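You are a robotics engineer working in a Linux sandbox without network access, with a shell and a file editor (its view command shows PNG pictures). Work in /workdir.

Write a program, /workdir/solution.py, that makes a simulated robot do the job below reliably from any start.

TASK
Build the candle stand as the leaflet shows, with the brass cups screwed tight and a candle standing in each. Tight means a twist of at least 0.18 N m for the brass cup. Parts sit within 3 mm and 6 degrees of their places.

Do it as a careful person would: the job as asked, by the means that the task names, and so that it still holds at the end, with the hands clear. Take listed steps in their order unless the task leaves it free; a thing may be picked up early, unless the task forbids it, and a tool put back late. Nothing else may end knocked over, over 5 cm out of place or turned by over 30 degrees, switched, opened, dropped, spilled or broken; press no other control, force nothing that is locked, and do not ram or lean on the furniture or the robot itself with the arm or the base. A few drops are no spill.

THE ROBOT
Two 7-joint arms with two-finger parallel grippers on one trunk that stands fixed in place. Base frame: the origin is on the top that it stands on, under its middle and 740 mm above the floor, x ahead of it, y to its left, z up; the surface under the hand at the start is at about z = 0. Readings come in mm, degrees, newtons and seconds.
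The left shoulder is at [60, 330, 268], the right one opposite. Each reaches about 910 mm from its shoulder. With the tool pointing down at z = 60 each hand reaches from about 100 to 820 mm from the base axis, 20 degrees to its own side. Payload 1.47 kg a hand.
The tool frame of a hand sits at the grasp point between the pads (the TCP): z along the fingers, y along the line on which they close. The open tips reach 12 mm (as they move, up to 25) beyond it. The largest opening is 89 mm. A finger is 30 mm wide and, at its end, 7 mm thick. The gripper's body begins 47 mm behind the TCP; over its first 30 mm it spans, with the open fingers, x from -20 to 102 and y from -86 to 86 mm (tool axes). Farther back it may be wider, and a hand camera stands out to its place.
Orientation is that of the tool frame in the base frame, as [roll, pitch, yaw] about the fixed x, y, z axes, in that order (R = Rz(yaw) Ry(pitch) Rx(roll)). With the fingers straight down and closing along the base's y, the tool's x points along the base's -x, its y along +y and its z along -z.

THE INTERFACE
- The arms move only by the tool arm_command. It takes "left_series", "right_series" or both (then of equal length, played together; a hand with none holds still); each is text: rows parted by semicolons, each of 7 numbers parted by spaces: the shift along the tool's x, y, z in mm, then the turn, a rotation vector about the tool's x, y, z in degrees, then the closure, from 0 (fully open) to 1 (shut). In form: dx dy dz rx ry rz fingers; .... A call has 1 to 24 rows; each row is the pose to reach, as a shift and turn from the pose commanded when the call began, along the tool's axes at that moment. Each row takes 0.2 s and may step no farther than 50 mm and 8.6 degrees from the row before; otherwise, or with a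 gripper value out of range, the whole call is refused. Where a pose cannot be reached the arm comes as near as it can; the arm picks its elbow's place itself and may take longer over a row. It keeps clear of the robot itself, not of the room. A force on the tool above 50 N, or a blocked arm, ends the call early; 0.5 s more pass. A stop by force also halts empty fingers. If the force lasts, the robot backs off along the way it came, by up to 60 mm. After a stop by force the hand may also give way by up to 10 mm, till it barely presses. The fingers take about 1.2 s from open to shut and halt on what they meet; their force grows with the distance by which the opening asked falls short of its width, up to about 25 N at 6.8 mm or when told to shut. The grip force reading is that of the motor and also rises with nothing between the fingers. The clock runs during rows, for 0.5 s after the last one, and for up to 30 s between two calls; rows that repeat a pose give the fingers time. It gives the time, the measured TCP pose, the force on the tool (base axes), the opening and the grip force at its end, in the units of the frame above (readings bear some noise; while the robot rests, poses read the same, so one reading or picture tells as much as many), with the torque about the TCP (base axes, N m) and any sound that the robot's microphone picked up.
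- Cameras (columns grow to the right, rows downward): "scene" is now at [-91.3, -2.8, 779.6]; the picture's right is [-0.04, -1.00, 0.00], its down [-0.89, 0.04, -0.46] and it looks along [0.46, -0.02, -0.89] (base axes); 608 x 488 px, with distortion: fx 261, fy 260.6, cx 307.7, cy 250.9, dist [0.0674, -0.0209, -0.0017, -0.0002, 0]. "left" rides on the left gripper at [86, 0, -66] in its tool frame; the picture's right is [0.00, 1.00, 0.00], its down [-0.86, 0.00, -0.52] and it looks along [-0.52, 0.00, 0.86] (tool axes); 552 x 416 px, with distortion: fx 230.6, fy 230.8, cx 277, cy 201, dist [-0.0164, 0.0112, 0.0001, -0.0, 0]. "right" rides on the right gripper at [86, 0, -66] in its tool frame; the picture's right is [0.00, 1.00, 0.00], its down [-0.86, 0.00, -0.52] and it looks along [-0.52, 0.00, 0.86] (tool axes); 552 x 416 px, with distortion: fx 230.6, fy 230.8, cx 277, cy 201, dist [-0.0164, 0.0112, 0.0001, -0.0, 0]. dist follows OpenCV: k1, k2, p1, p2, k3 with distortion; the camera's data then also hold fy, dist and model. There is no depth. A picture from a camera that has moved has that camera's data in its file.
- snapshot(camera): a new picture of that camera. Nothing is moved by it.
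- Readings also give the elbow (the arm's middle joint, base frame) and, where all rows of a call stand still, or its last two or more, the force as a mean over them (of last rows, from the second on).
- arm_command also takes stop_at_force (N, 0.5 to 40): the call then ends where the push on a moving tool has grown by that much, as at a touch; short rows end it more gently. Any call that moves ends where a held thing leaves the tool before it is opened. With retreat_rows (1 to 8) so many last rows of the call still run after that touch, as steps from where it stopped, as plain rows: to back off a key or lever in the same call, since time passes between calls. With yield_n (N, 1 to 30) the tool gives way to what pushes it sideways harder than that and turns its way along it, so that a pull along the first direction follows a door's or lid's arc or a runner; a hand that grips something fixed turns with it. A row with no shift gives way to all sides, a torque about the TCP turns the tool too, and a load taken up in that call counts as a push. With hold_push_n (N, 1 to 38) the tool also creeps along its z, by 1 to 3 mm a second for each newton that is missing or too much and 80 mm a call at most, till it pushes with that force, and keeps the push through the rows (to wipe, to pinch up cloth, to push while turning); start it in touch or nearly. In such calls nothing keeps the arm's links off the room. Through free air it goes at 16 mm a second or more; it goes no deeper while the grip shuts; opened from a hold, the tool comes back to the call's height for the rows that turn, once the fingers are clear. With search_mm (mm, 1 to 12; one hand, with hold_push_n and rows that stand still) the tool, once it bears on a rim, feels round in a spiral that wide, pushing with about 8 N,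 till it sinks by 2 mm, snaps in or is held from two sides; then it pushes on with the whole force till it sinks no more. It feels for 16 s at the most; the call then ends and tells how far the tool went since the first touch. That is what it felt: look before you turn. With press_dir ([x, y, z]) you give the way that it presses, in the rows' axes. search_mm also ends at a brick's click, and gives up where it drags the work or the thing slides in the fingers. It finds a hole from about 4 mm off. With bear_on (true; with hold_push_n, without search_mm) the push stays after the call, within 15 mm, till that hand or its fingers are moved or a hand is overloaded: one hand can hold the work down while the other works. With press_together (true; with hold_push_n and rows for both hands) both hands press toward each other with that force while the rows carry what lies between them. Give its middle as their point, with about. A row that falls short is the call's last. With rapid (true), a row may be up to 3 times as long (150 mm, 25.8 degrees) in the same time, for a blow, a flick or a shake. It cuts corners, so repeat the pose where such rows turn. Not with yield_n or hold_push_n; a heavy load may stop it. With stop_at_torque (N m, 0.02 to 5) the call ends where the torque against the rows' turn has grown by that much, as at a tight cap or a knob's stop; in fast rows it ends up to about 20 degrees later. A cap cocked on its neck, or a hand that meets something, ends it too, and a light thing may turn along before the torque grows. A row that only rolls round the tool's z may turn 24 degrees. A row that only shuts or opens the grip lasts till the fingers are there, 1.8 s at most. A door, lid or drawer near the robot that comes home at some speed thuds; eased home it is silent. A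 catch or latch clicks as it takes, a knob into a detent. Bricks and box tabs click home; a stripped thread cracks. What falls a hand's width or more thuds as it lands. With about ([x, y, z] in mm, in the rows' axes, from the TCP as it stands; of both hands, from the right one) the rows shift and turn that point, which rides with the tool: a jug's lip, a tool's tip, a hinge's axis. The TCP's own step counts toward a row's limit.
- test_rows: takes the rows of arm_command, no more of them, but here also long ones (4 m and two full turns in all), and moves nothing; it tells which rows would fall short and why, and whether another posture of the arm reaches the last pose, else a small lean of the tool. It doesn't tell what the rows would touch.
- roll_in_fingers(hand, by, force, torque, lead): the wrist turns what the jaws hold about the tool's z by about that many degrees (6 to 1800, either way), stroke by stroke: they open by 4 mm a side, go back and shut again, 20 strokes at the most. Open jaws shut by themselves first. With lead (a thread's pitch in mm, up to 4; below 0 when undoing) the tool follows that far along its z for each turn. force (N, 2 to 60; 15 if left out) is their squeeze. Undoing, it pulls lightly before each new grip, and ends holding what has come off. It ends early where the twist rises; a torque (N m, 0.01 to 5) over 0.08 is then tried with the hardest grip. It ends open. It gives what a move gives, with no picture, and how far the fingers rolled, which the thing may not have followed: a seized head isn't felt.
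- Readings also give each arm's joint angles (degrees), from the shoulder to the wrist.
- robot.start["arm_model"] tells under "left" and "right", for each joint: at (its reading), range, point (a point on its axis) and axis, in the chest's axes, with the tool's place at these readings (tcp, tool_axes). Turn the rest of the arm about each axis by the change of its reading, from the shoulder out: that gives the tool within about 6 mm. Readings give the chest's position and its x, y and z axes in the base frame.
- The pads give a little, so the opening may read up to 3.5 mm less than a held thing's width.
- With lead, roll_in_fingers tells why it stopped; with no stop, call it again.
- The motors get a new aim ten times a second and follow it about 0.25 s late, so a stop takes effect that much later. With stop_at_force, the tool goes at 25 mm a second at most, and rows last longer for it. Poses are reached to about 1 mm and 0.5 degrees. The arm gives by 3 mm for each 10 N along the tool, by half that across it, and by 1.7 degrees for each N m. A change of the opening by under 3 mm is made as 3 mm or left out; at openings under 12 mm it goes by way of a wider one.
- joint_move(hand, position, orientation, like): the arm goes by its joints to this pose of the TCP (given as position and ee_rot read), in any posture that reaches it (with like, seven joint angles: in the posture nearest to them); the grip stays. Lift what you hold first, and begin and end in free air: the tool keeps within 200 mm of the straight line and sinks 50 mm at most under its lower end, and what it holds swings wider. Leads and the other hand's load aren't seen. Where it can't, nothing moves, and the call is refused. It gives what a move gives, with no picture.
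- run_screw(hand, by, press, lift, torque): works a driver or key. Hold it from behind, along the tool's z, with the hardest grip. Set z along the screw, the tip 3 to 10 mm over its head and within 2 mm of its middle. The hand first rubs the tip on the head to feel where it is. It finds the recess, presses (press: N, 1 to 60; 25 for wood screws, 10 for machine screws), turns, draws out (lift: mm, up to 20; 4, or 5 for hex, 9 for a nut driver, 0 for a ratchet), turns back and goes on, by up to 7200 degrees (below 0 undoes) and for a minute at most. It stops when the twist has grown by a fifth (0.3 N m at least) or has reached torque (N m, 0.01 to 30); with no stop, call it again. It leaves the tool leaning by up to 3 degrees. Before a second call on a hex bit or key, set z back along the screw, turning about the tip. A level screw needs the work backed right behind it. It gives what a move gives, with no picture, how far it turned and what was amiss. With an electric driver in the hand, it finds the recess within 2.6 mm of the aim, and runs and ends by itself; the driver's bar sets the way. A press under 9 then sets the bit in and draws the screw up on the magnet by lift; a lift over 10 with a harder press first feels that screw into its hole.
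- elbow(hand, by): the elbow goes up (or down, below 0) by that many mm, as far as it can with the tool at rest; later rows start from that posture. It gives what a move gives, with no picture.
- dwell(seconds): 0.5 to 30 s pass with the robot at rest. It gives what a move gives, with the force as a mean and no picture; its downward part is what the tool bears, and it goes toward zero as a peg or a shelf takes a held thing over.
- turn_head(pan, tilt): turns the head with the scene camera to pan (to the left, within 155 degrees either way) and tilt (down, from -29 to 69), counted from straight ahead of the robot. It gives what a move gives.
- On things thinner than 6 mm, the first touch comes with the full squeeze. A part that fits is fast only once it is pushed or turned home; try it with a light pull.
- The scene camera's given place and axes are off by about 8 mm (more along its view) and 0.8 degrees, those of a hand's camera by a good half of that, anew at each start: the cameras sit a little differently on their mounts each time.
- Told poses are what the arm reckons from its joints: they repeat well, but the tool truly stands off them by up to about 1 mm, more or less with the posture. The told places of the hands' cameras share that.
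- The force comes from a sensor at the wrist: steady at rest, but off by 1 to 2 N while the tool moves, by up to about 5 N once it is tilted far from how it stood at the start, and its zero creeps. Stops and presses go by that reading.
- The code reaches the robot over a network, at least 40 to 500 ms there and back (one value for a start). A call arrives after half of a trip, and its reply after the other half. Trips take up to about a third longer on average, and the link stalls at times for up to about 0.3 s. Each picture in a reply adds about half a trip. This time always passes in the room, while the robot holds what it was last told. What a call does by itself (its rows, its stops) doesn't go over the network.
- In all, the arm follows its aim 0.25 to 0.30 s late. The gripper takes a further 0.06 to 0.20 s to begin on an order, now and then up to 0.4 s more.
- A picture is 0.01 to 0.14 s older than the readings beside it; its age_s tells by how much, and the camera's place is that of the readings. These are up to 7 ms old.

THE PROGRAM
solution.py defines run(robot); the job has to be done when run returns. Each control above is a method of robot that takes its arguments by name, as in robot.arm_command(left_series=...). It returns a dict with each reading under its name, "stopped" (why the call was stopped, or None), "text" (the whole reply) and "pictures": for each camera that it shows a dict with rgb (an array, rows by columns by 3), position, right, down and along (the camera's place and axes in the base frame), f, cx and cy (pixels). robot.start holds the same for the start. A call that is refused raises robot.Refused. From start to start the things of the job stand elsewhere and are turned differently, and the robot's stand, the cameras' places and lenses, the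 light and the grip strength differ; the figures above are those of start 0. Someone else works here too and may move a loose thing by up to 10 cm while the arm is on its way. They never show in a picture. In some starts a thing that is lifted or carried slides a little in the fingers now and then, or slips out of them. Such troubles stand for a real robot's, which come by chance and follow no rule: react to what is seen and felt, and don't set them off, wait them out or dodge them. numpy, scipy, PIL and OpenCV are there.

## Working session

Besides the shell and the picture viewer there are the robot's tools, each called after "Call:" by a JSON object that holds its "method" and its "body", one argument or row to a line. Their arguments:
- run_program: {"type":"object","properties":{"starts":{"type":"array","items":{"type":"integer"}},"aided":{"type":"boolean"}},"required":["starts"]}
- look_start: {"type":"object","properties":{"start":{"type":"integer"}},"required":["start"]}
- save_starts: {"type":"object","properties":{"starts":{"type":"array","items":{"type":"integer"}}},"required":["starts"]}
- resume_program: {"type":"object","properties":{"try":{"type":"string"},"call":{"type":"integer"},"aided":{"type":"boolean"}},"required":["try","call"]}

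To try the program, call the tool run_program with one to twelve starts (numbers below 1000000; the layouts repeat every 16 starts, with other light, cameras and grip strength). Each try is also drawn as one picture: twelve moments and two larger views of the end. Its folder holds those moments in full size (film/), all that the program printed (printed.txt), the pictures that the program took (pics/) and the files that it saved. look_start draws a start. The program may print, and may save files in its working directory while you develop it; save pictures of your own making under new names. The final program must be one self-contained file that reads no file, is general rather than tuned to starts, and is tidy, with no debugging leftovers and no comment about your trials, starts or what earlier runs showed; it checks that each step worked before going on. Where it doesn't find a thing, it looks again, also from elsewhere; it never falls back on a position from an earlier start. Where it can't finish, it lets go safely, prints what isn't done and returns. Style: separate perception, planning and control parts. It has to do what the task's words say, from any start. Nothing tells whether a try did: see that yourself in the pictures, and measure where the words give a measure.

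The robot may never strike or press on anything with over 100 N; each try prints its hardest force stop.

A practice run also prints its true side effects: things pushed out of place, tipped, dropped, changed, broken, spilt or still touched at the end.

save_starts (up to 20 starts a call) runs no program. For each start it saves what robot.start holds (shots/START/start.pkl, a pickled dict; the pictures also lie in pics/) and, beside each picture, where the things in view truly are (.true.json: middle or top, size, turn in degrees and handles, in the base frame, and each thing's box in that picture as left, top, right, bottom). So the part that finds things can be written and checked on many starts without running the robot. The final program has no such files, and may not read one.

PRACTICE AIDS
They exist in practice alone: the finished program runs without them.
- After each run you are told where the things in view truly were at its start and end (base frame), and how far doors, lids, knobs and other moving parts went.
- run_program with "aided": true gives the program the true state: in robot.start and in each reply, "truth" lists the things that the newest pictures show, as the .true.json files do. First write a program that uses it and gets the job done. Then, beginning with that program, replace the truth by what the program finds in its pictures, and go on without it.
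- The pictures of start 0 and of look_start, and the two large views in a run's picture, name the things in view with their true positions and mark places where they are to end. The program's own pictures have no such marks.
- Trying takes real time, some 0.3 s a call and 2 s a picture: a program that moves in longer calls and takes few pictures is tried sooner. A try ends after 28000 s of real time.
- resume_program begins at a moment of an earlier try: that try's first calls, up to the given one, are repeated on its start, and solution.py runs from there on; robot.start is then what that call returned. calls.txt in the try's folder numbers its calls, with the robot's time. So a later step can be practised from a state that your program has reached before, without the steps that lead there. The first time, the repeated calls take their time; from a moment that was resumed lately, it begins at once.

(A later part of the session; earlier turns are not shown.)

```bash
cd /workdir; cat src/e_plan.py
```

```text
# ======================================================================================
# Planning
# ======================================================================================

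DOWN = np.diag([-1.0, 1.0, -1.0])   # the tool's axes with the fingers straight down
HAND_CAMERA = np.array([86.0, 0.0, -66.0])
FULL_OPENING = 88.7
APPROACH = 55.0     # length of the last, straight stretch toward a part
LOOK_GAP = 25.0     # how far over its rod a part is held for the last look
STROKE_STEP = 23.0  # roll of one row when screwing


def other_side(side):
    return 'left' if side == 'right' else 'right'


def hand_pose(side, position, heading, lean=0.0):
    """A pose given for the right hand, mirrored for the left; its camera looks toward the heading."""
    mirror = 1 if side == 'right' else -1
    return Pose(np.array(position) * (1, mirror, 1), turn(Z * heading * mirror) @ turn(Y * -lean) @ DOWN)


LOOKOUTS = [((470, -70, 320), 180), ((330, -110, 290), 200, -12), ((470, -330, 320), 180),
            ((400, -230, 300), 110), ((400, -230, 260), 50), ((400, -230, 260), -90)]
OTHER_LOOKOUTS = [((430, -200, 230), 150, -25), ((430, -200, 200), 180, 20), ((420, -30, 260), 90),
                  ((420, -380, 260), 215), ((330, -60, 260), 0), ((440, -350, 260), -20)]
RESTS = [((450, -400, 450), 180), ((340, -400, 300), 180), ((330, -420, 600), 180)]


def line_of_balls(a, b, radius):
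    count = int(np.linalg.norm(np.subtract(b, a)) / min(radius, 36)) + 2
    return np.c_[np.linspace(a, b, count), np.full(count, radius)]


def part_balls(kind, pose):
    """Spheres (x, y, z, radius) that cover a part."""
    if kind == 'candle':
        return np.array([[*pose.apply(Z * z), r] for z, r in [*((z, 12) for z in range(-46, 39, 12)), (48, 9.5), (60, 5)]])
    return np.array([[*pose.p, np.linalg.norm(SHAPES[kind].cloud, axis=1).max()]])


def rod_balls(stand, rod):
    foot = X * ROD_SPOTS[rod]
    return line_of_balls(stand.apply(foot), stand.apply(foot + Z * (ROD_LENGTHS[rod] - 4)), 6.0)


BODY_BALLS = np.vstack([[(0, 0, 5, 60)], line_of_balls((0, 0, 40), (-10, 0, 110), 34),
                        line_of_balls((-120, 0, 95), (50, 0, 95), 34), line_of_balls((-10, 0, 110), (-110, 0, 780), 38)] +
                       [line_of_balls(foot, foot + Z * 285, 73) for foot in ARM_FEET.values()])


def box(xs, ys, zs, frame=Pose()):
    """A box that spans these ranges in a frame: its pose and its half sizes."""
    spans = np.array([xs, ys, zs], float)
    return frame @ Pose(spans.mean(1)), np.abs(spans[:, 1] - spans[:, 0]) / 2


def box_distance(local, half):
    beyond = np.abs(local) - half
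    return np.linalg.norm(np.maximum(beyond, 0), axis=-1) + np.minimum(beyond.max(-1), 0)


def hand_boxes(opening):
    """The middles and half sizes of boxes that cover a hand, in tool axes."""
    tip, pad, knuckle = finger_tip(opening), opening / 2, 54 + 0.36 * opening
    boxes = [box((-24, 24), (-52, 52), (-80, -45)), box((-38, 38), (-45, 45), (-180, -80)),
             box((-57, -30), (-18, 18), (-117, -80)), box((72, 108), (-22, 22), (-96, -63)),
             box((36, 85), (-22, 22), (-125, -85))]
    for s in (-1, 1):
        boxes += [box((-15, 15), (s * pad, s * (pad + 7)), (tip - 10, tip)),
                  box((-15, 15), (s * pad, s * (pad + 13)), (tip - 38, tip - 10)),
                  box((-12, 12), (s * (pad - 3), s * (pad + 30)), (tip - 55, tip - 38)),
                  box((-12, 12), (s * 20, s * knuckle), (-85, tip - 55))]
    return np.array([pose.p for pose, _ in boxes]), np.array([half for _, half in boxes])


def tip_points(opening):
    """Points along the edges of the finger tips, in tool axes."""
    pad = opening / 2
    return block(np.linspace(-15, 15, 5), (-pad - 7, -pad, pad, pad + 7), (finger_tip(opening),))


def ground_gap(board, points):
    """How far points lie over the ground, allowing for doubt about its edges."""
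    return points[..., 2] - board.ground(points, -3)


def balls_apart(balls, others):
    """For each set of spheres (n x m x 4), its distance from some other spheres."""
    gaps = cdist(balls[..., :3].reshape(-1, 3), others[:, :3]) - others[:, 3]
    return (gaps.min(1).reshape(balls.shape[:2]) - balls[..., 3]).min(1)


@dataclass
class Obstacles:
    balls: np.ndarray
    idle_arm: np.ndarray    # the robot may refuse to come near it, so it is best given a wide berth
    boxes: list
    board: Board
    top: float      # height of the tallest thing on the table

    def box_gap(self, points):
        return np.min([box_distance(pose.local(points), half) for pose, half in self.boxes], axis=0)

    def hand_gap(self, p, R, opening):
        """For each pose of a hand, its distance from the obstacles; below 0 also where it meets the ground."""
        middles, halves = hand_boxes(opening)
        corners = (middles[:, None] + halves[:, None] * block((-1, 1), (-1, 1), (-1, 1))).reshape(-1, 3)
        points = p[:, None] + np.vstack([corners, tip_points(opening)]) @ R.transpose(0, 2, 1)
        gap = self.box_gap(points).min(1)
        local = (self.balls[:, :3] - p[:, None]) @ R
        pose, ball = np.nonzero(np.linalg.norm(local + Z * 75, axis=2) < 160 + self.balls[:, 3])
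        np.minimum.at(gap, pose, box_distance(local[pose, ball, None] - middles, halves).min(1) - self.balls[ball, 3])
        return np.where(ground_gap(self.board, points).min(1) < 1.0, -1.0, gap)

    def ball_gap(self, balls):
        """For each set of spheres (n x m x 4), its distance from the obstacles."""
        return np.minimum(balls_apart(balls, self.balls), (self.box_gap(balls[..., :3]) - balls[..., 3]).min(1))


def obstacles_of(world, idle_arm, but_part=None, but_rod=None, but_stand=False):
    """All that a working arm must keep clear of; before the first survey, a cautious guess."""
    room = world.room or Room(730.0, -540.0, 650.0, (730.0, 0.0, 0.0))
    everywhere = (-2000, 2000)
    boxes = [box((room.far - 20, 2000), everywhere, everywhere), box((-2000, -340), everywhere, everywhere),
             box(everywhere, (-2000, room.right + 20), everywhere), box(everywhere, (room.left + 300, 2000), everywhere)]
    foot, *span = room.leaflet
    if span[1] > span[0]:
        boxes.append(box((-12, 120), (span[0] - 10, span[1] + 10), (-60, 320), Pose([foot, 0, 0], turn(Y * 22))))
    things = [part_balls(s.kind, s.pose) for s in world.loose if s is not but_part]
    if world.stand and not but_stand:
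        boxes.append(box((-152, 152), (-44, 44), (-BASE_HEIGHT, 1), world.stand))
        things += [rod_balls(world.stand, rod) for rod in range(3) if rod != but_rod]
        things += [part_balls(seat.kind, pose) for seat, pose in world.on_stand(world.stand) if seat.rod != but_rod]
    if world.rack:
        boxes.append(box(*np.outer(RACK_HALF, (-1, 1)), (-RACK_TOP, 1), world.rack))
    tops = [pose.p[2] + SHAPES[seat.kind].height / 2 + 10 for seat, pose in world.on_stand(world.stand or Pose())]
    return Obstacles(np.vstack(things + [BODY_BALLS, idle_arm + (0, 0, 0, 15)]), idle_arm, boxes,
                     world.board or Board(Pose(), np.full(2, 2000.0)), max(tops + [160.0]))


class Arm:
    """The kinematics of one arm; its methods take many postures at once."""

    def __init__(self, side, start):
        model = start['arm_model'][side]
        chest = Pose(start['chest position'], nearest_rotation(np.transpose(start['chest axes'])))
        self.side = side
        self.reference, self.limits = np.array(model['at']), np.array(model['range'])
        self.points = chest.apply(model['point'])
        self.axes = np.array([unit(chest.R @ axis) for axis in model['axis']])
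        self.tool = chest @ Pose(model['tcp'], nearest_rotation(np.transpose(model['tool_axes'])))

    def frames(self, q):
        """The tool's places and axes, and a point on each joint's axis with that axis."""
        R, shift, points, axes = np.tile(np.eye(3), (len(q), 1, 1)), np.zeros((len(q), 3)), [], []
        for point, axis, angle in zip(self.points, self.axes, np.radians(q - self.reference).T[..., None, None]):
            points.append(R @ point + shift)
            axes.append(R @ axis)
            skew = np.cross(np.eye(3), axis)
            R = R @ (np.eye(3) + np.sin(angle) * skew + (1 - np.cos(angle)) * (skew @ skew))
            shift = points[-1] - R @ point
        return R @ self.tool.p + shift, R @ self.tool.R, np.stack(points, 1), np.stack(axes, 1)

    def follow(self, q, p, R, rounds=5, elbow_up=False):
        """The postures that the least joint motion from q leads to at these poses, and which of them are valid."""
        for _ in range(rounds):
            at, facing, points, axes = self.frames(q)
            miss = np.c_[(p - at) / 300, Rotation.from_matrix(R @ facing.transpose(0, 2, 1)).as_rotvec(),
                         -np.radians(q[:, 2]) * elbow_up]
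            swivel = np.tile(np.eye(7)[:, 2:3] * elbow_up, (len(q), 1, 1))
            gains = np.concatenate([np.cross(axes, at[:, None] - points) / 300, axes, swivel], 2)
            step = np.linalg.solve(gains @ gains.transpose(0, 2, 1) + 2e-4 * np.eye(7), gains @ miss[..., None])[..., 0]
            q = q + np.degrees(step * np.minimum(1, 0.6 / np.abs(step).max(1, keepdims=True).clip(1e-9)))
        if elbow_up:
            q[:, 6] = (q[:, 6] + 180) % 360 - 180
        spare = np.array([8, 6, 8, 5, 8, 8, 12])
        within = ((q > self.limits[:, 0] + spare) & (q < self.limits[:, 1] - spare)).all(1)
        return q, within & (np.abs(miss).max(1) < 4e-3) & (q[:, 3] > 36)

    def reach(self, p, R):
        """The postures with the elbow up that reach these poses, and which of them are valid."""
        wrist = p - 200 * R[:, :, 2] - self.points[0]
        q = np.tile([0.0, 0, 0, 115, 0, 70, 0], (len(p), 1))
        q[:, 0] = np.degrees(np.arctan2(wrist[:, 1], wrist[:, 0])) * self.axes[0, 2]
        _, facing, _, axes = self.frames(q)
        q[:, 6] = (Rotation.from_matrix(R @ facing.transpose(0, 2, 1)).as_rotvec(degrees=True) * axes[:, 6]).sum(1)
        return self.follow(q, p, R, rounds=14, elbow_up=True)

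    def posture(self, pose):
        q, valid = self.reach(pose.p[None], pose.R[None])
        return q[0] if valid[0] else None

    def pose(self, q):
        p, R, _, _ = self.frames(q[None])
        return Pose(p[0], R[0])

    def balls(self, q, whole=False):
        """Spheres that cover the moving links, or the shoulder and the hand as well."""
        p, R, points, axes = self.frames(q)
        shoulder, upper, elbow, wrist, flange = (points[:, k] for k in (1, 2, 3, 4, 6))
        corner = wrist - axes[:, 4] * ((wrist - elbow) * axes[:, 4]).sum(1, keepdims=True)
        spheres = [(shoulder + (upper - shoulder) * 0.75, 65), (upper, 65), (elbow, 72), (corner, 58), (wrist, 60)]
        spheres += [(corner + (wrist - corner) * k, 52) for k in (0.2, 0.4, 0.6, 0.8)]
        spheres += [(flange - R[:, :, 2] * k, 48) for k in (30, 70, 110)]
        if whole:
            spheres += [(p + R @ np.array(at, float), r) for at, r in (((0, 0, -15), 60), ((0, 0, -85), 80), ((85, 0, -85), 40))]
            spheres += [(shoulder, 65)]
        return np.stack([np.c_[centre, np.full(len(q), radius)] for centre, radius in spheres], 1)

    def gap(self, q, obstacles, opening, load=None):
        """For each posture, the distance from the obstacles of the arm, its hand and a load (spheres in tool axes)."""
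        p, R, _, _ = self.frames(q)
        gap = np.minimum(obstacles.hand_gap(p, R, opening), obstacles.ball_gap(self.balls(q)))
        if load is None:
            return gap
        carried = np.dstack([p[:, None] + load[:, :3] @ R.transpose(0, 2, 1), np.tile(load[:, 3], (len(q), 1))])
        return np.minimum(gap, obstacles.ball_gap(carried))


def waypoints(arm, first, last, top):
    """Postures with the fingers down, round about the way between two places."""
    home = np.array([380, 0.4 * arm.points[0, 1], max(first[2], last[2], top + 110)])
    places = [place + shift for place in (first, last, (first + last) / 2, (first + home) / 2, (last + home) / 2, home)
              for shift in (0 * Z, 80 * Z, 160 * Z, 70 * X, -70 * X, 70 * Y, -70 * Y)]
    turns = [turn(Z * heading) @ DOWN for heading in range(0, 360, 40)]
    q, valid = arm.reach(np.repeat(places, len(turns), 0), np.tile(turns, (len(places), 1, 1)))
    return q[valid]


def route(arm, start, goal, obstacles, opening, load=None, barred=()):
    """Postures, ending with the goal, between which the arm can swing freely; or None."""
    def free(a, b):
        if any(np.abs(a - x).max() < 5 and np.abs(b - y).max() < 5 for x, y in barred):
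            return False
        q = np.linspace(a, b, int(np.abs(b - a).max() / 3) + 3)
        path, gap = arm.frames(q)[0], arm.gap(q, obstacles, opening, load)
        wide = np.linalg.norm(np.cross(path - path[0], unit(path[-1] - path[0])), axis=1).max() > 160
        sinks = path[:, 2].min() < min(path[0, 2], path[-1, 2]) - 35
        return not wide and not sinks and gap.min() > min(12, gap[0] - 2, gap[-1] - 2)

    if free(start, goal):
        return [goal]
    vias = waypoints(arm, arm.pose(start).p, arm.pose(goal).p, obstacles.top)
    postures = np.vstack([start, goal, vias[arm.gap(vias, obstacles, opening, load) > 12]])
    costs = 120 + cdist(postures, postures, 'minkowski', p=2, w=(4, 4, 2, 2, 1, 1, 0.3)) ** 1.15
    tried = np.zeros(costs.shape, bool)
    for _ in range(600):
        lengths, following = dijkstra(costs, indices=1, return_predecessors=True)
        if np.isinf(lengths[0]):
            break
        way = [0]
        while way[-1] != 1:
            way.append(following[way[-1]])
        for i, j in itertools.pairwise(way):
            if not tried[i, j] and not free(postures[i], postures[j]):
                costs[i, j] = costs[j, i] = np.inf
                break
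            tried[i, j] = True
        else:
            return list(postures[way[1:]])
    return None


@dataclass
class Dive:
    """A way down to a goal: from a hover at cruising height by way of a pose near the goal."""
    cost: float
    hover: Pose
    near: Pose
    goal: Pose
    posture: np.ndarray     # at the hover


def plan_dives(arm, goals, backs, obstacles, opening, hang, now, margin=2.0):
    """Rates the dives to some goals, which are approached from goal + back; None where there is no way.

    hang is how far the hand and its load reach below the TCP; now is the arm's present posture.
    """
    p, R = np.array([goal.p for goal in goals]), np.array([goal.R for goal in goals])
    near = p + backs
    hover = np.c_[near[:, :2], np.maximum(near[:, 2] + 20, obstacles.top + 25 + hang)]
    q, valid = arm.reach(hover, R)
    postures, gap = q, arm.gap(q, obstacles, opening)
    cost = np.abs(q[:, 6]) / 150 + np.abs(q - now).max(1) / 200 + np.abs(q[:, 4]) / 90
    for place in [hover + (near - hover) * k for k in (0.34, 0.67, 1)] + [near + (p - near) * k for k in (0.4, 0.7, 1)]:
        q, reached = arm.follow(q, place, R)
        valid &= reached
< truncated lines 291-297 >
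... range(len(goals))]


@dataclass
class Hold:
    """Where a part can be held: the height along its axis that the pads close on, and its width there."""
    line: float
    width: float
    band: tuple = (-np.inf, np.inf)     # heights that the pads must keep between


HOLDS = {'knob': [Hold(-8.5, 36)], 'ball': [Hold(0, 40)], 'disc': [Hold(0, 48)], 'candle': [Hold(25, 22, (-10, np.inf))],
         'cup': [Hold(12, 29, (-2.5, np.inf)), Hold(-13, 17.4, (-np.inf, -8.5))]}
MOST_TOOL_LEAN = 55.0


@dataclass
class Grasp:
    cost: float
    tool: Pose
    grip: Pose      # the part in tool axes
    width: float
    rough: bool = False     # serves only to move the part to a better place

    @property
    def opening(self):
        return self.width + 18

    def holds(self, opening):
        """Whether fingers that stop at this opening have the part as meant; a rough grasp may turn it."""
        return self.width - (0.45 * self.width if self.rough else 4.5) < opening < self.width + 2.5


def pad_grips(hold, pitch):
    """The poses of a tool, in a part's frame, that hold it at this pitch, with their costs; best first."""
    R, tip, grips = turn(Y * pitch) @ DOWN, finger_tip(hold.width), []
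    for aside, inset in itertools.product((0, -4, 4, -8, 8, -10, 10), (14, 11, 8.5, 7, 6, 5, 4)):
        tool = Pose(Z * hold.line - R @ (aside, 0, tip - inset), R)
        heights = tool.apply(block((-15, 15), (0,), (tip,)))[:, 2]
        if hold.band[0] < heights.min() and heights.max() < hold.band[1]:
            firmness = min(inset, 15 - abs(aside))
            grips.append((0.5 * max(0, 6 - firmness) + 0.08 * (14 - inset) + 0.2 * abs(aside), tool))
    return sorted(grips, key=lambda grip: grip[0])


def grasps(part, board):
    """The ways to take a loose part that keep the fingers off the ground, best first."""
    found = []
    for end in (1, -1) if SHAPES[part.kind].two_way else (1,):
        axis = end * part.pose.axis
        tilt = angle_between(axis, Z)
        frame = turn(Z * np.degrees(np.arctan2(axis[1], axis[0]))) @ turn(Y * tilt)
        pitches = [p for p in (*np.arange(-180, 180, 7.5), tilt, -tilt) if abs(p) <= 90 or not SHAPES[part.kind].two_way]
        for hold, pitch in itertools.product(HOLDS[part.kind], set(pitches)):
            grips = pad_grips(hold, pitch) if abs(abs(pitch) - tilt) <= MOST_TOOL_LEAN else []
            tips = np.vstack([tip_points(hold.width), tip_points(hold.width + 18)])
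            tips = np.array([tool.apply(tips) for _, tool in grips])
            for spin in range(0, 360, 15) if grips else ():
                body = Pose(part.pose.p, frame @ turn(Z * spin))
                R = body.R @ grips[0][1].R
                lean = angle_between(R[:, 2], -Z)
                fits = np.flatnonzero(ground_gap(board, body.apply(tips)).min(1) > 2.2) if lean <= MOST_TOOL_LEAN else []
                shallow = [k for k in fits if grips[k][0] > grips[fits[0]][0] + 0.55 and grips[k][1].p[0] == grips[fits[0]][1].p[0]]
                for cost, tool in (grips[k] for k in [*fits[:1], *shallow[:1]]):
                    cost += 0.05 * lean + 0.08 * abs(pitch) + 1.5 * (abs(pitch) > 1) + 3 * abs(R[2, 1])
                    found.append(Grasp(cost, body @ tool, tool.inverse(), hold.width))
    return sorted(found + rough_grasps(part, board), key=lambda grasp: grasp.cost)


def rough_grasps(part, board):
    """The ways to take a ball or a toppled part however it lies; the latter is best held square to its axis or along it."""
    if part.kind != 'ball' and part.pose.tilt < 30:
        return []
    found, cloud = [], SHAPES[part.kind].cloud @ part.pose.R.T
    for heading, lean, inset in itertools.product(range(0, 360, 15), (0, -20, 20, -38, 38), (9, 6, 4)):
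        R = turn(Z * heading) @ turn(Y * lean) @ DOWN
        width = np.ptp(cloud @ R[:, 1])
        tool = Pose(part.pose.p + R @ (0, (cloud @ R[:, 1]).max() - width / 2, inset - finger_tip(width)), R)
        skew = abs(np.sin(np.radians(2 * angle_between(part.pose.axis, R[:, 1])))) * (part.kind != 'ball')
        if width < 52 and ground_gap(board, tool.apply(tip_points(width + 18))).min() > 2:
            found.append(Grasp(12 + 0.05 * abs(lean) - 0.3 * inset + 8 * skew, tool, tool.inverse() @ part.pose, width, True))
    return found


def way_in(tool):
    """The offset from which a tool approaches a part: from above, but never across the fingers."""
    across = tool.R[:, 1]
    return APPROACH * unit(Z - across * across[2])


def way_to(kind, tool):
    return way_in(tool) * (1.3 if kind == 'candle' else 1.0)


def off_body(kind, place):
    """The level shift that takes a part far enough from the robot's body to be lifted; mostly none."""
    low = BODY_BALLS[BODY_BALLS[:, 2] < 300]
    away = (place - low[:, :3]) * (1, 1, 0)
    gaps = np.linalg.norm(away, axis=1) - low[:, 3] - SHAPES[kind].radius
    return unit(away[gaps.argmin()]) * np.clip(40 - gaps.min(), 0, 35)


def off_ground(board, tool, width):
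    """A tool pose, raised as far as its fingers need to keep off the ground when they close on this width."""
    tips = tool.apply(np.vstack([tip_points(width), tip_points(width + 18)]))
    return tool.shifted(Z * max(0.0, 2 - ground_gap(board, tips).min()))


def gripped(tool, part, grasp):
    """How a part lies in tool axes once the fingers have closed on it, centred it and squared it."""
    planned, axis = grasp.grip, unit(part.pose.axis @ tool.R * (1, grasp.rough, 1))
    return Pose(tool.local(part.pose.p) * (1, 0, 1), swing(planned.axis, axis * np.sign(axis @ planned.axis)) @ planned.R)


def touched(grip, up, by):
    """A grip, moved along the hand camera's line of sight, for a touch has shown the part that much higher."""
    sight = grip.p - HAND_CAMERA
    return grip.shifted(by * (sight / (sight @ up) if angle_between(sight, -up) < 60 else up))


def pitch_of(grip):
    return angle_between(grip.axis, -Z)


def can_seat(kind, grip):
    """Whether a part can go to its seat with this grip; a cup must lie on the tool's axis to be screwed."""
    if kind == 'cup':
        return pitch_of(grip) < 4 and abs(grip.p[0]) < 2.5
    return pitch_of(grip) <= MOST_TOOL_LEAN + 5 and abs(grip.axis[1]) < 0.35


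def hang_of(kind):
    return 100.0 if kind == 'candle' else 45.0


def release_height(seat, grip, width):
    """How far above its seat a bead must be let go, so that the hand keeps off the rod and the stack.

    A candle is lowered till it stands.
    """
    if seat.kind not in BEADS:
        return -3.0 * (seat.kind == 'candle')
    half, (middles, halves) = SHAPES[seat.kind].height / 2, hand_boxes(width)
    lowest = max(0.5, 2 - half - grip.local(tip_points(width))[:, 2].min())
    rod = np.arange(0, seat.entry, 1.0)
    touches = box_distance(grip.apply(np.outer(rod - half, Z))[:, None] - middles, halves).min(1) < 8
    return max(lowest, seat.entry - rod[touches.argmax()]) if touches.any() else lowest


def plan_seating(arm, world, seat, grip, width, obstacles, now):
    """The dives that bring a part, held with this grip, to its seat; best first."""
    if not can_seat(seat.kind, grip):
        return []
    home, lift = world.seat_pose(seat), release_height(seat, grip, width)
    goals = [home @ Pose(Z * lift, turn(Z * spin)) @ grip.inverse() for spin in range(0, 360, 15)]
    dives = plan_dives(arm, goals, home.axis * (seat.entry - lift + LOOK_GAP), obstacles, width + 14, hang_of(seat.kind), now)
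    dives = [dive for dive in dives if dive]
    for dive in dives:
        dive.cost += abs(dive.posture[6]) / 25 * (seat.kind == 'cup')
    return sorted(dives, key=lambda dive: dive.cost)


def free_spots(world, obstacles, kind):
    """Places in the middle of the board where a part can be put down, roomiest first."""
    spots = world.board.pose.apply(block(np.arange(-280, 281, 20), np.arange(-120, 121, 20), (25,)))
    room = obstacles.ball_gap(np.c_[spots, np.zeros(len(spots))][:, None])
    merit = np.minimum(room, 75) - np.abs(spots[:, 1]) / 25 - np.abs(spots[:, 0] - 370) / 25
    return [spots[k] for k in np.argsort(-merit)[:12:4] if room[k] > SHAPES[kind].radius + 12]


RESTING_TILTS = {'knob': (0, 38, 105), 'ball': (0, 39, 60, 80), 'disc': (0,), 'cup': (0, 50, 104), 'candle': (0, 90)}


def plan_set_down(arm, world, kind, grip, width, obstacles, now):
    """The dives that put a held part down on the board, as nearly upright as the grip allows; best first."""
    board, spots, tool = world.board, free_spots(world, obstacles, kind), grip.inverse()

    def tool_at(spot, attitude):
        return board.resting(SHAPES[kind], spot, attitude) @ tool

    def cost(attitude):
        goal = tool_at(board.pose.p, attitude)
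        return off_ground(board, goal, width).p[2] - goal.p[2] + Pose(R=attitude).tilt / 15

    attitudes = [min((turn(Y * tilt) @ turn(Z * roll) for roll in range(0, 360, 5)), key=lambda R: (R @ tool.axis)[2])
                 for tilt in RESTING_TILTS[kind]]
    for attitude in sorted(attitudes, key=cost):
        if spots and angle_between(attitude @ tool.axis, -Z) <= MOST_TOOL_LEAN + 5:
            goals = [off_ground(board, tool_at(spot, turn(Z * spin) @ attitude), width)
                     for spot in spots for spin in range(0, 360, 30)]
            dives = list(filter(None, plan_dives(arm, goals, Z * APPROACH, obstacles, width + 14, hang_of(kind), now)))
            if dives:
                return sorted((replace(dive, cost=dive.cost + cost(attitude)) for dive in dives), key=lambda dive: dive.cost)
    return []


@dataclass
class Fetch:
    """How to take a part; the cost includes the way on to its seat, or to a place where it can be taken anew."""
    cost: float
    side: str
    rest: int       # where the other arm waits
    part: Sighting
    grasp: Grasp
    dive: Dive


def plan_fetch(arm, world, part, seat, idle_arm, rest, now, barred):
    """The best way for one arm to take a part for a seat, or None. Barred are tool poses that did not work."""
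    picking = obstacles_of(world, idle_arm, but_part=part)
    seating = obstacles_of(world, idle_arm, but_part=part, but_rod=seat.rod)
    options = [g for g in grasps(part, world.ground) if not any(
        np.linalg.norm(g.tool.p - pose.p) < 25 and np.linalg.norm(turn_vector(g.tool.R @ pose.R.T)) < 20 for pose in barred)]
    doubt = 5 * sum(np.linalg.norm(pose.p - part.pose.p) < 50 for pose in barred)
    onward, best = {}, None

    def onward_cost(grasp):
        key = 'rough' if grasp.rough else tuple(np.round([*grasp.grip.p, *grasp.grip.axis], 1))
        if key not in onward:
            dives = [] if grasp.rough else plan_seating(arm, world, seat, grasp.grip, grasp.width, seating, now)
            detour = 0 if dives else 10
            dives = dives or plan_set_down(arm, world, part.kind, grasp.grip, grasp.width, picking, now)
            onward[key] = dives[0].cost + detour if dives else np.inf
        return onward[key]

    for _, group in itertools.groupby(enumerate(options), lambda option: option[0] // 48):
        group = [grasp for _, grasp in group]
        if best and group[0].cost + 1.5 > best.cost:
            break
        backs = np.array([way_to(part.kind, g.tool) for g in group])
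        opening = max(g.opening for g in group)
        for grasp, dive in zip(group, plan_dives(arm, [g.tool for g in group], backs, picking, opening, hang_of(part.kind), now)):
            if dive and (best is None or grasp.cost + dive.cost < best.cost):
                cost = grasp.cost + dive.cost + onward_cost(grasp)
                if cost < (best.cost if best else np.inf):
                    best = Fetch(cost, arm.side, rest, part, grasp, dive)
    return best and replace(best, cost=best.cost + doubt)


def plan_stroke(arm, q, obstacles, opening):
    """How far the hand may roll back and forth from this posture to screw."""
    start, counts = arm.pose(q), []
    for way in (-1, 1):
        posture, count = q[None], 0
        while count < 12:
            R = start.R @ turn(Z * way * STROKE_STEP * (count + 1))
            posture, valid = arm.follow(posture, start.p[None], R[None])
            if not valid[0] or abs(posture[0, 6]) > 150 or arm.gap(posture, obstacles, opening)[0] < 5:
                break
            count += 1
        counts.append(count)
    back = min(counts[0], max(6, 12 - counts[1]))
    return STROKE_STEP * back, STROKE_STEP * min(counts[1], 12 - back)


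def stands_firmly(world):
    """Whether the stand is level and will not tip when its rods are pressed on."""
    if world.stand.tilt > 0.1:
        return False
    if world.stand.p[2] < BASE_HEIGHT + BOARD_TOP / 2:
        return True
    overhang = -world.board.inside(rod_feet(world.stand)).min()
    return 7 * (overhang + 3) < world.board.inside(world.stand.p)


def level_places(world):
    """Poses near by in which the stand lies flat on the board, clear of the loose parts; best first."""
    balls = np.vstack([part_balls(s.kind, s.pose) for s in world.loose] + [BODY_BALLS])
    flat = swing(world.stand.axis, Z) @ world.stand.R
    half = np.r_[BASE_HALF, 500]

    def room(pose):
        return (box_distance(pose.local(balls[:, :3]), half) - balls[:, 3]).min()

    def moved(shift, spin):
        return Pose([*world.stand.p[:2] + shift, BOARD_TOP + BASE_HEIGHT], turn(Z * spin) @ flat)

    found = []
    for *shift, spin in itertools.product(range(-120, 121, 6), range(-72, 73, 12), range(-48, 49, 6)):
        place = moved(shift, spin)
        inside = world.board.inside(rod_feet(place)).min()
        if inside > 10 and room(place) > 6:
            cost = np.hypot(*shift) / 12 + abs(spin) / 10 + max(0, 45 - inside) / 12 + max(0, 35 - room(place)) / 6
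            found.append((cost, shift, spin))
    passable = (moved(shift, spin) for _, shift, spin in sorted(found) if
                min(room(moved(np.multiply(shift, k), spin * k)) for k in (0.25, 0.5, 0.75)) > min(5, room(world.stand) - 1))
    return list(itertools.islice(passable, 5))


STAND_GRIP = Pose(Z * (ROD_LENGTHS[1] - 24), DOWN)    # the tool, in the stand's frame, when it holds the middle rod


def plan_stand_move(arm, world, place, obstacles, now):
    """A dive to the middle rod from which the stand can be carried to a place, or None."""
    grips = [Pose(R=turn(Z * spin)) @ STAND_GRIP for spin in range(0, 360, 15)]
    back = world.stand.axis * APPROACH
    taking = plan_dives(arm, [world.stand @ grip for grip in grips], back, obstacles, 30, 30, now)
    leaving = plan_dives(arm, [place @ grip for grip in grips], Z * APPROACH, obstacles, 30, 30, now)
    pairs = [(a, b) for a, b in zip(taking, leaving) if a and b and abs(a.posture[6] - b.posture[6]) < 120]
    return min(pairs, key=lambda pair: pair[0].cost + pair[1].cost, default=None)


def aligned(tool, grip, place, axis):
    """The pose nearest to this one in which a tool holds its part at a place, along an axis."""
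    part = tool @ grip
    return Pose(place, swing(part.axis, axis) @ part.R) @ grip.inverse()
```

```bash
cd /workdir; sed -n 286,300p src/e_plan.py; cat src/f_control.py
```

```text
    postures, gap = q, arm.gap(q, obstacles, opening)
    cost = np.abs(q[:, 6]) / 150 + np.abs(q - now).max(1) / 200 + np.abs(q[:, 4]) / 90
    for place in [hover + (near - hover) * k for k in (0.34, 0.67, 1)] + [near + (p - near) * k for k in (0.4, 0.7, 1)]:
        q, reached = arm.follow(q, place, R)
        valid &= reached
        gap = np.minimum(gap, arm.gap(q, obstacles, opening))
    cost += 4 * np.clip(1 - gap / 16, 0, 1) ** 2 + np.clip(q[:, 3] - 155, 0, 30) / 8 + np.clip(110 - q[:, 3], 0, 90) / 40
    cost += np.clip(15 - np.abs(q[:, 5]), 0, 15) / 10
    apart = np.minimum(*(balls_apart(arm.balls(ends, whole=True), obstacles.idle_arm) for ends in (postures, q)))
    cost += np.clip(88 - apart, 0, 40) / 2.5
    return [Dive(cost[k], Pose(hover[k], R[k]), Pose(near[k], R[k]), goals[k], postures[k])
            if valid[k] and gap[k] > margin else None for k in range(len(goals))]


@dataclass


# ======================================================================================
# Control
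# ======================================================================================

class Setback(Exception):
    """A step did not work out, so the job has to look again."""

    def __init__(self, reason, survey=False):
        super().__init__(reason)
        self.survey = survey


class Link:
    """The robot and its latest readings."""

    def __init__(self, robot):
        self.robot, self.readings = robot, robot.start

    def call(self, control, **arguments):
        """Runs a control; returns why it was stopped, or None."""
        self.readings = getattr(self.robot, control)(**arguments)
        log_call(self, control, arguments)  #DEV
        return self.readings['stopped']


class Hand:
    """The moves of one hand. Its aim is the pose last commanded, from which the rows of a call count."""

    def __init__(self, link, side):
        self.link, self.side = link, side
        self.aim, self.closure = self.pose, 0.0

    def reading(self, name):
        return np.array(self.link.readings[f'{self.side}_{name}'], float)

    @property
    def pose(self):
        return Pose(self.reading('position'), Rotation.from_euler('xyz', self.reading('ee_rot'), degrees=True).as_matrix())

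    @property
    def posture(self):
        return self.reading('joint angles')

    @property
    def opening(self):
        return float(self.reading('width'))

    def snapshot(self):
        reply = self.link.robot.snapshot(camera=self.side)
        log_shot(self, reply)  #DEV
        return Shot(reply['pictures'][self.side], self.pose, self.opening)

    def row_to(self, goal):
        return np.r_[self.aim.local(goal.p), turn_vector(self.aim.R.T @ goal.R)]

    def series(self, rows):
        text = '; '.join(' '.join(f'{value:.3f}' for value in (*row, self.closure)) for row in rows)
        return {f'{self.side}_series': text}

    def run(self, rows, **options):
        """Plays some rows; returns why they were stopped, or None."""
        stopped = self.link.call('arm_command', **self.series(rows), **options)
        self.aim = self.aim @ Pose().nudged(rows[-1])
        if stopped or 'yield_n' in options or np.linalg.norm(self.aim.p - self.pose.p) > 8:
            self.aim = self.pose
        return stopped

    def can_reach(self, poses):
        reply = self.link.robot.test_rows(**self.series([self.row_to(pose) for pose in poses]))
        log('test', reply['text'][:200])  #DEV
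        return f'{self.side} hand would fall short' not in reply

    def glide(self, goal, step=28.0, **options):
        """Goes straight toward a goal; returns why it was stopped, or None."""
        whole = self.row_to(goal)
        count = int(max(np.linalg.norm(whole[:3]) / step, np.linalg.norm(whole[3:]) / 7)) + 1
        for left in range(count, 0, -24):
            row = self.row_to(goal) / left
            stopped = self.run([row * k for k in range(1, min(left, 24) + 1)], **options)
            if stopped:
                return stopped
        return None

    def move(self, goal, **options):
        """Goes straight to a goal that nothing should keep it from."""
        stopped = self.glide(goal, **options)
        if stopped or np.linalg.norm(self.pose.p - goal.p) > 4:
            raise Setback(f'the {self.side} hand did not get through ({stopped})')

    def swing(self, pose, posture):
        """Goes to a pose by the joints."""
        angles = Rotation.from_matrix(pose.R).as_euler('xyz', degrees=True)
        stopped = self.link.call('joint_move', hand=self.side, position=pose.p.tolist(), orientation=angles.tolist(),
                                 like=posture.tolist())
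        self.aim = pose
        if stopped or np.linalg.norm(self.pose.p - pose.p) > 6:
            self.aim = self.pose
            raise Setback(f'the {self.side} arm did not get through ({stopped})')

    def open_to(self, opening):
        self.closure = float(np.clip(1 - opening / FULL_OPENING, 0, 1))
        self.run([np.zeros(6)])

    def shut(self):
        self.open_to(0.0)

    def stir(self, down, radius, rows):
        """Presses lightly down while the tool spirals out and back, so that a hole near by can take the part."""
        across, steps = swing(Z, -down), np.arange(1, rows + 1)
        reach = radius * np.minimum(1, steps / 3) * (steps < rows)
        shifts = np.c_[reach * np.cos(steps * np.pi / 4), reach * np.sin(steps * np.pi / 4), 0 * steps] @ across.T
        self.run(np.c_[shifts @ self.aim.R, np.zeros((rows, 3))], hold_push_n=3, yield_n=2,
                 press_dir=(down @ self.aim.R).tolist())

    def roll(self, angle, sink, **options):
        """Rolls about the tool's z and goes along it; returns how far it rolled and why it was stopped, or None."""
        before, count = self.aim, int(np.ceil(max(1, abs(angle) / STROKE_STEP, min(abs(angle) / 8, abs(sink) * 4))))
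        stopped = self.run(np.outer(np.arange(1, count + 1) / count, (0, 0, sink, 0, 0, angle)), **options)
        if stopped:
            angle = np.sign(angle) * ((np.sign(angle) * turn_vector(before.R.T @ self.aim.R)[2] + 30) % 360 - 30)
        return angle, stopped

    def twist(self):
        """The torque with which the hand turns something about the tool's z."""
        return -float(self.reading('torque') @ self.aim.axis)
```

```bash
cd /workdir; sed -n 1,300p src/g_job.py
```

```text
# ======================================================================================
# The job
# ======================================================================================

TIGHT = 0.24    # N m, the least twist that is taken as tight; the task asks for 0.18
FIRM = 0.30     # N m, the twist that is aimed for


@dataclass
class Load:
    """A part in a hand."""
    side: str
    kind: str
    grip: Pose
    width: float


class Job:
    def __init__(self, robot):
        self.link = Link(robot)
        self.hands = {side: Hand(self.link, side) for side in ('right', 'left')}
        self.arms = {side: Arm(side, robot.start) for side in self.hands}
        self.cameras = {side: Camera() for side in self.hands}
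        self.world = World()
        self.load = None
        self.last_side = 'right'
        self.barred = {side: [] for side in self.hands}

    # ---- Getting about

    def obstacles(self, side, **but):
        idle = other_side(side)
        return obstacles_of(self.world, self.arms[idle].balls(self.hands[idle].posture[None], whole=True)[0], **but)

    def carried(self, side):
        return self.load if self.load and self.load.side == side else None

    def load_balls(self, side):
        load = self.carried(side)
        return load and part_balls(load.kind, load.grip)

    def rise(self, side):
        """Takes a hand up to cruising height, at first by the way that leads out from between things."""
        hand, load = self.hands[side], self.carried(side)
        height = self.obstacles(side).top + 20 + (hang_of(load.kind) if load else 20)
        if hand.aim.p[2] < height - 30:
            out = way_in(hand.aim) + (off_body(load.kind, hand.aim.apply(load.grip.p)) if load else 0)
            if np.linalg.norm(out[:2]) > 3:
                hand.move(hand.aim.shifted(out))
        if hand.aim.p[2] < height - 5:
            hand.move(hand.aim.shifted(Z * (height - hand.aim.p[2])))

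    def travel(self, side, pose, posture):
        """Swings an arm to a pose by a free way; tells whether there was one."""
        arm, hand, refused = self.arms[side], self.hands[side], []
        self.last_side = side
        while np.abs(hand.posture - posture).max() > 6 or np.linalg.norm(hand.aim.p - pose.p) > 0.1:
            way = route(arm, hand.posture, posture, self.obstacles(side), hand.opening, self.load_balls(side), refused)
            if way is None or len(refused) > 2:
                return False
            try:
                for leg, q in enumerate(way, 1):
                    hand.swing(pose if leg == len(way) else arm.pose(q), q)
                break
            except self.link.robot.Refused as refusal:
                log('REFUSED', refusal, q)  #DEV
                refused.append((hand.posture, q))
        return True

    def rest_posture(self, side, rest):
        return self.arms[side].posture(hand_pose(side, *RESTS[rest]))

    def resting_arm(self, side, rest):
        return self.arms[side].balls(self.rest_posture(side, rest)[None], whole=True)[0]

    def rest(self, side, rest=0):
        if not self.travel(side, hand_pose(side, *RESTS[rest]), self.rest_posture(side, rest)):
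            raise Setback(f'the {side} arm has no free way to its resting place')

    def go_to_first(self, side, dives):
        """Goes to the hover of the first of these dives that the arm can make."""
        for dive in dives[:5]:
            if self.travel(side, dive.hover, dive.posture) and self.hands[side].can_reach([dive.near, dive.goal]):
                return dive
        return None

    # ---- Looking

    def snapshot(self, side):
        shot, load = self.hands[side].snapshot(), self.carried(side)
        if load:
            shot.load = clouds_of(load.kind, shot.tool @ load.grip)
        return shot

    def look(self, side, subject=None):
        return self.cameras[side].develop(self.snapshot(side), subject)

    def look_round(self, lookouts):
        """Pictures from each hand at these lookouts, raised where something is in the way."""
        shots = {side: [] for side in self.hands}
        order = sorted(self.hands, key=lambda side: np.linalg.norm(self.hands[side].pose.p - ARM_FEET[side]))
        self.rest(order[0])
        for side in reversed(order):
            arm, hand, obstacles = self.arms[side], self.hands[side], self.obstacles(side)
            for lookout in lookouts:
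                for lift in (0, 60, 120):
                    pose = hand_pose(side, *lookout).shifted(Z * lift)
                    posture = arm.posture(pose)
                    if (posture is not None and arm.gap(posture[None], obstacles, hand.opening, self.load_balls(side))[0] > 15
                            and self.travel(side, pose, posture)):
                        shots[side].append(self.snapshot(side))
                        break
            self.rest(side)
        return shots

    def survey(self):
        """Finds everything on the table anew; looks from further places if something is missing."""
        world, shots = self.world, {side: [] for side in self.hands}
        for side, hand in self.hands.items():
            if hand.closure > 0 and not self.carried(side):
                hand.open_to(FULL_OPENING)
        for lookouts in (LOOKOUTS, OTHER_LOOKOUTS):
            for side, taken in self.look_round(lookouts).items():
                shots[side] += taken
            if world.room is None and not self.learn_room(shots):
                continue
            views = [self.cameras[side].develop(shot) for side in shots for shot in shots[side]]
            if world.find_stand(views):
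                if not self.load:
                    world.rider = world.height_on_rod(views, world.next_seat)
                world.find_loose(views)
                log_world(world)  #DEV
                if not world.missing():
                    return
        if world.stand is None:
            raise Setback('the stand was not found', survey=True)

    def learn_room(self, shots):
        """Calibrates the cameras and finds the board and the walls; tells whether that worked."""
        def views():
            return [self.cameras[side].develop(shot) for side in shots for shot in shots[side]]

        for side, camera in self.cameras.items():
            camera.balance(shots[side])
        board = find_board(views())
        if board is None or not all([camera.calibrate(shots[side], board) for side, camera in self.cameras.items()]):
            return False
        log('mounts', *[c.mount for c in self.cameras.values()])  #DEV
        self.world.board = find_board(views())
        self.world.room = find_room(views(), self.world.board)
        return True

    def check_load(self):
        """Makes sure that the part is still in the fingers."""
        load = self.load
        if abs(self.hands[load.side].opening - load.width) > 0.45 * load.width:
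            self.hold(None)
            raise Setback(f'the {load.kind} slipped out of the fingers')

    def look_at_load(self):
        """Finds how the part lies in the fingers; returns the view of what is behind it."""
        load, hand = self.load, self.hands[self.load.side]
        self.check_load()
        view = self.cameras[load.side].develop(hand.snapshot(), hand.pose.p)
        grip, quality = find_held(view, hand.pose, load.kind, load.grip)
        log('held', load.kind, grip.p, grip.p - load.grip.p, 'pitch %.1f/%.1f q %.2f' % (pitch_of(load.grip), pitch_of(grip), quality), 'at', hand.pose.apply(grip.p), 'w', hand.opening, load.width)  #DEV
        if quality > 0.45:
            load.grip = grip
        return view.without(clouds_of(load.kind, hand.pose @ load.grip))

    def look_at_part(self, fetch, goal, reach):
        """Checks that a part and its surroundings are as planned for; returns the dive to this goal, made to fit."""
        world, side, part, hand = self.world, fetch.side, fetch.part, self.hands[fetch.side]
        before, view = part.pose, self.look(side, part.pose.p)
        there = world.refit(view, part, reach)
        if not there:
            world.forget(part)
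        world.notice(view.without(ROBOT_CLOUDS))
        if not there:
            raise Setback(f'the {part.kind} is not where it was')
        now = Pose(part.pose.p, before.R) if fetch.grasp.rough and part.kind == 'ball' else part.pose
        if angle_between(now.axis, before.axis) > 15:
            raise Setback(f'the {part.kind} does not lie as it seemed to')
        goal = off_ground(world.ground, now @ before.inverse() @ goal, fetch.grasp.width)
        dive, = plan_dives(self.arms[side], [goal], way_to(part.kind, goal), self.obstacles(side, but_part=part),
                           hand.opening, hang_of(part.kind), hand.posture, margin=0.0)
        if dive is None:
            raise Setback(f'something is in the way of the {part.kind}')
        return dive

    def check_stand(self, views, rod):
        if not self.world.track_stand(views, rod):
            raise Setback('the stand is not where it was', survey=True)

    def look_at_rod(self, side, seat):
        """Finds whether a part is on the rod of this seat, and how high."""
        world = self.world
        view = self.look(side, world.seat_pose(seat).p)
        self.check_stand([view], seat.rod)
        world.rider = world.height_on_rod([view], seat)

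    # ---- Fetching

    def hold(self, load):
        self.load, self.world.in_hand = load, load is not None

    def choose_fetch(self, seat):
        world = self.world
        for rest in range(len(RESTS)):
            plans = []
            for side, arm in self.arms.items():
                plans += [plan_fetch(arm, world, part, seat, self.resting_arm(other_side(side), rest), rest,
                                     self.hands[side].posture, self.barred[side])
                          for part in world.loose if part.kind == seat.kind]
            if any(plans):
                return min(filter(None, plans), key=lambda plan: plan.cost + 3 * (1 - plan.part.quality))
        self.barred = {side: [] for side in self.hands}
        raise Setback(f'no {seat.kind} was found that a hand can take', survey=True)

    def take(self, fetch):
        """Picks a loose part up and lifts it."""
        side, part, grasp, hand = fetch.side, fetch.part, fetch.grasp, self.hands[fetch.side]
        log('FETCH', part.kind, part.pose.p, 'tilt %.0f' % part.pose.tilt, side, 'cost %.1f lean %.0f pitch %.0f' % (fetch.cost, angle_between(grasp.tool.axis, -Z), pitch_of(grasp.grip)), grasp.grip.p, "rough" * grasp.rough)  #DEV
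        self.rest(other_side(side), fetch.rest)
        hand.open_to(grasp.opening)
        if not self.go_to_first(side, [fetch.dive]):
            self.barred[side].append(grasp.tool)
            raise Setback(f'the {side} hand cannot get at the {part.kind} that way')
        dive = self.look_at_part(fetch, grasp.tool, 15)
        hand.move(dive.near)
        dive = self.look_at_part(fetch, dive.goal, 6)
        try:
            if np.linalg.norm(dive.near.p - hand.aim.p) > 2:
                hand.move(dive.near)
            hand.move(dive.goal, step=5, stop_at_force=6)
            hand.shut()
            if not grasp.holds(hand.opening):
                hand.open_to(grasp.opening)
                raise Setback(f'the fingers did not close properly on the {part.kind}')
        except Setback:
            self.barred[side].append(grasp.tool)
            self.world.forget(part)
            raise
        self.world.loose.remove(part)
        self.hold(Load(side, part.kind, gripped(hand.pose, part, grasp), hand.opening))
        aside = off_body(part.kind, part.pose.p)
        hand.move(dive.near.shifted(aside), step=14)
        hand.move(dive.hover.shifted(aside))
        self.check_load()

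    def set_down(self):
        """Puts the part in the hand down on a free place of the board."""
        load, world = self.load, self.world
        side, hand = load.side, self.hands[load.side]
        self.look_at_load()
        self.rise(side)
        dive = self.go_to_first(side, plan_set_down(self.arms[side], world, load.kind, load.grip, load.width,
                                                    self.obstacles(side), hand.posture))
        if dive is None:
            raise Setback(f'there is no place to put the {load.kind} down')
        hand.move(dive.near, step=5, stop_at_force=6)
        self.check_load()
        hand.glide(dive.goal.shifted(Z * -0.5), step=3, stop_at_force=4)
        part = hand.pose @ load.grip
        hand.open_to(load.width + 16)
        self.hold(None)
        R = swing(Z, part.axis) if part.tilt > 15 else np.eye(3)
        world.loose.append(Sighting(load.kind, world.board.resting(SHAPES[load.kind], part.p, R), 0.9))
        hand.move(dive.near, step=14)
        hand.move(dive.hover)

    def carry_to(self, seat):
        """Brings a part over its seat, by way of the board if it cannot be taken with a fitting grip."""
        for _ in range(4):
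            if not self.load:
                self.take(self.choose_fetch(seat))
            load, side = self.load, self.load.side
            dives = plan_seating(self.arms[side], self.world, seat, load.grip, load.width,
                                 self.obstacles(side, but_rod=seat.rod), self.hands[side].posture)
            if self.go_to_first(side, dives):
                return
            self.set_down()
        raise Setback(f'no grip was found with which to seat the {seat.kind}')

    # ---- Seating

    def depth_on(self, seat):
        """How far the part in the hand is down on its rod or in its cup; below 0 while it is above."""
        home = self.world.seat_pose(seat)
        return seat.entry - float((self.hands[self.load.side].pose.apply(self.load.grip.p) - home.p) @ home.axis)

    def tool_at(self, seat, depth):
        """The pose in which the hand holds its part in line with a seat, at this depth."""
        home = self.world.seat_pose(seat)
        return aligned(self.hands[self.load.side].aim, self.load.grip, home.apply(Z * (seat.entry - depth)), home.axis)

    def sight(self, seat, views):
        """Measures the part in the hand and its rod in one more picture; the way down was planned for its grip."""
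```

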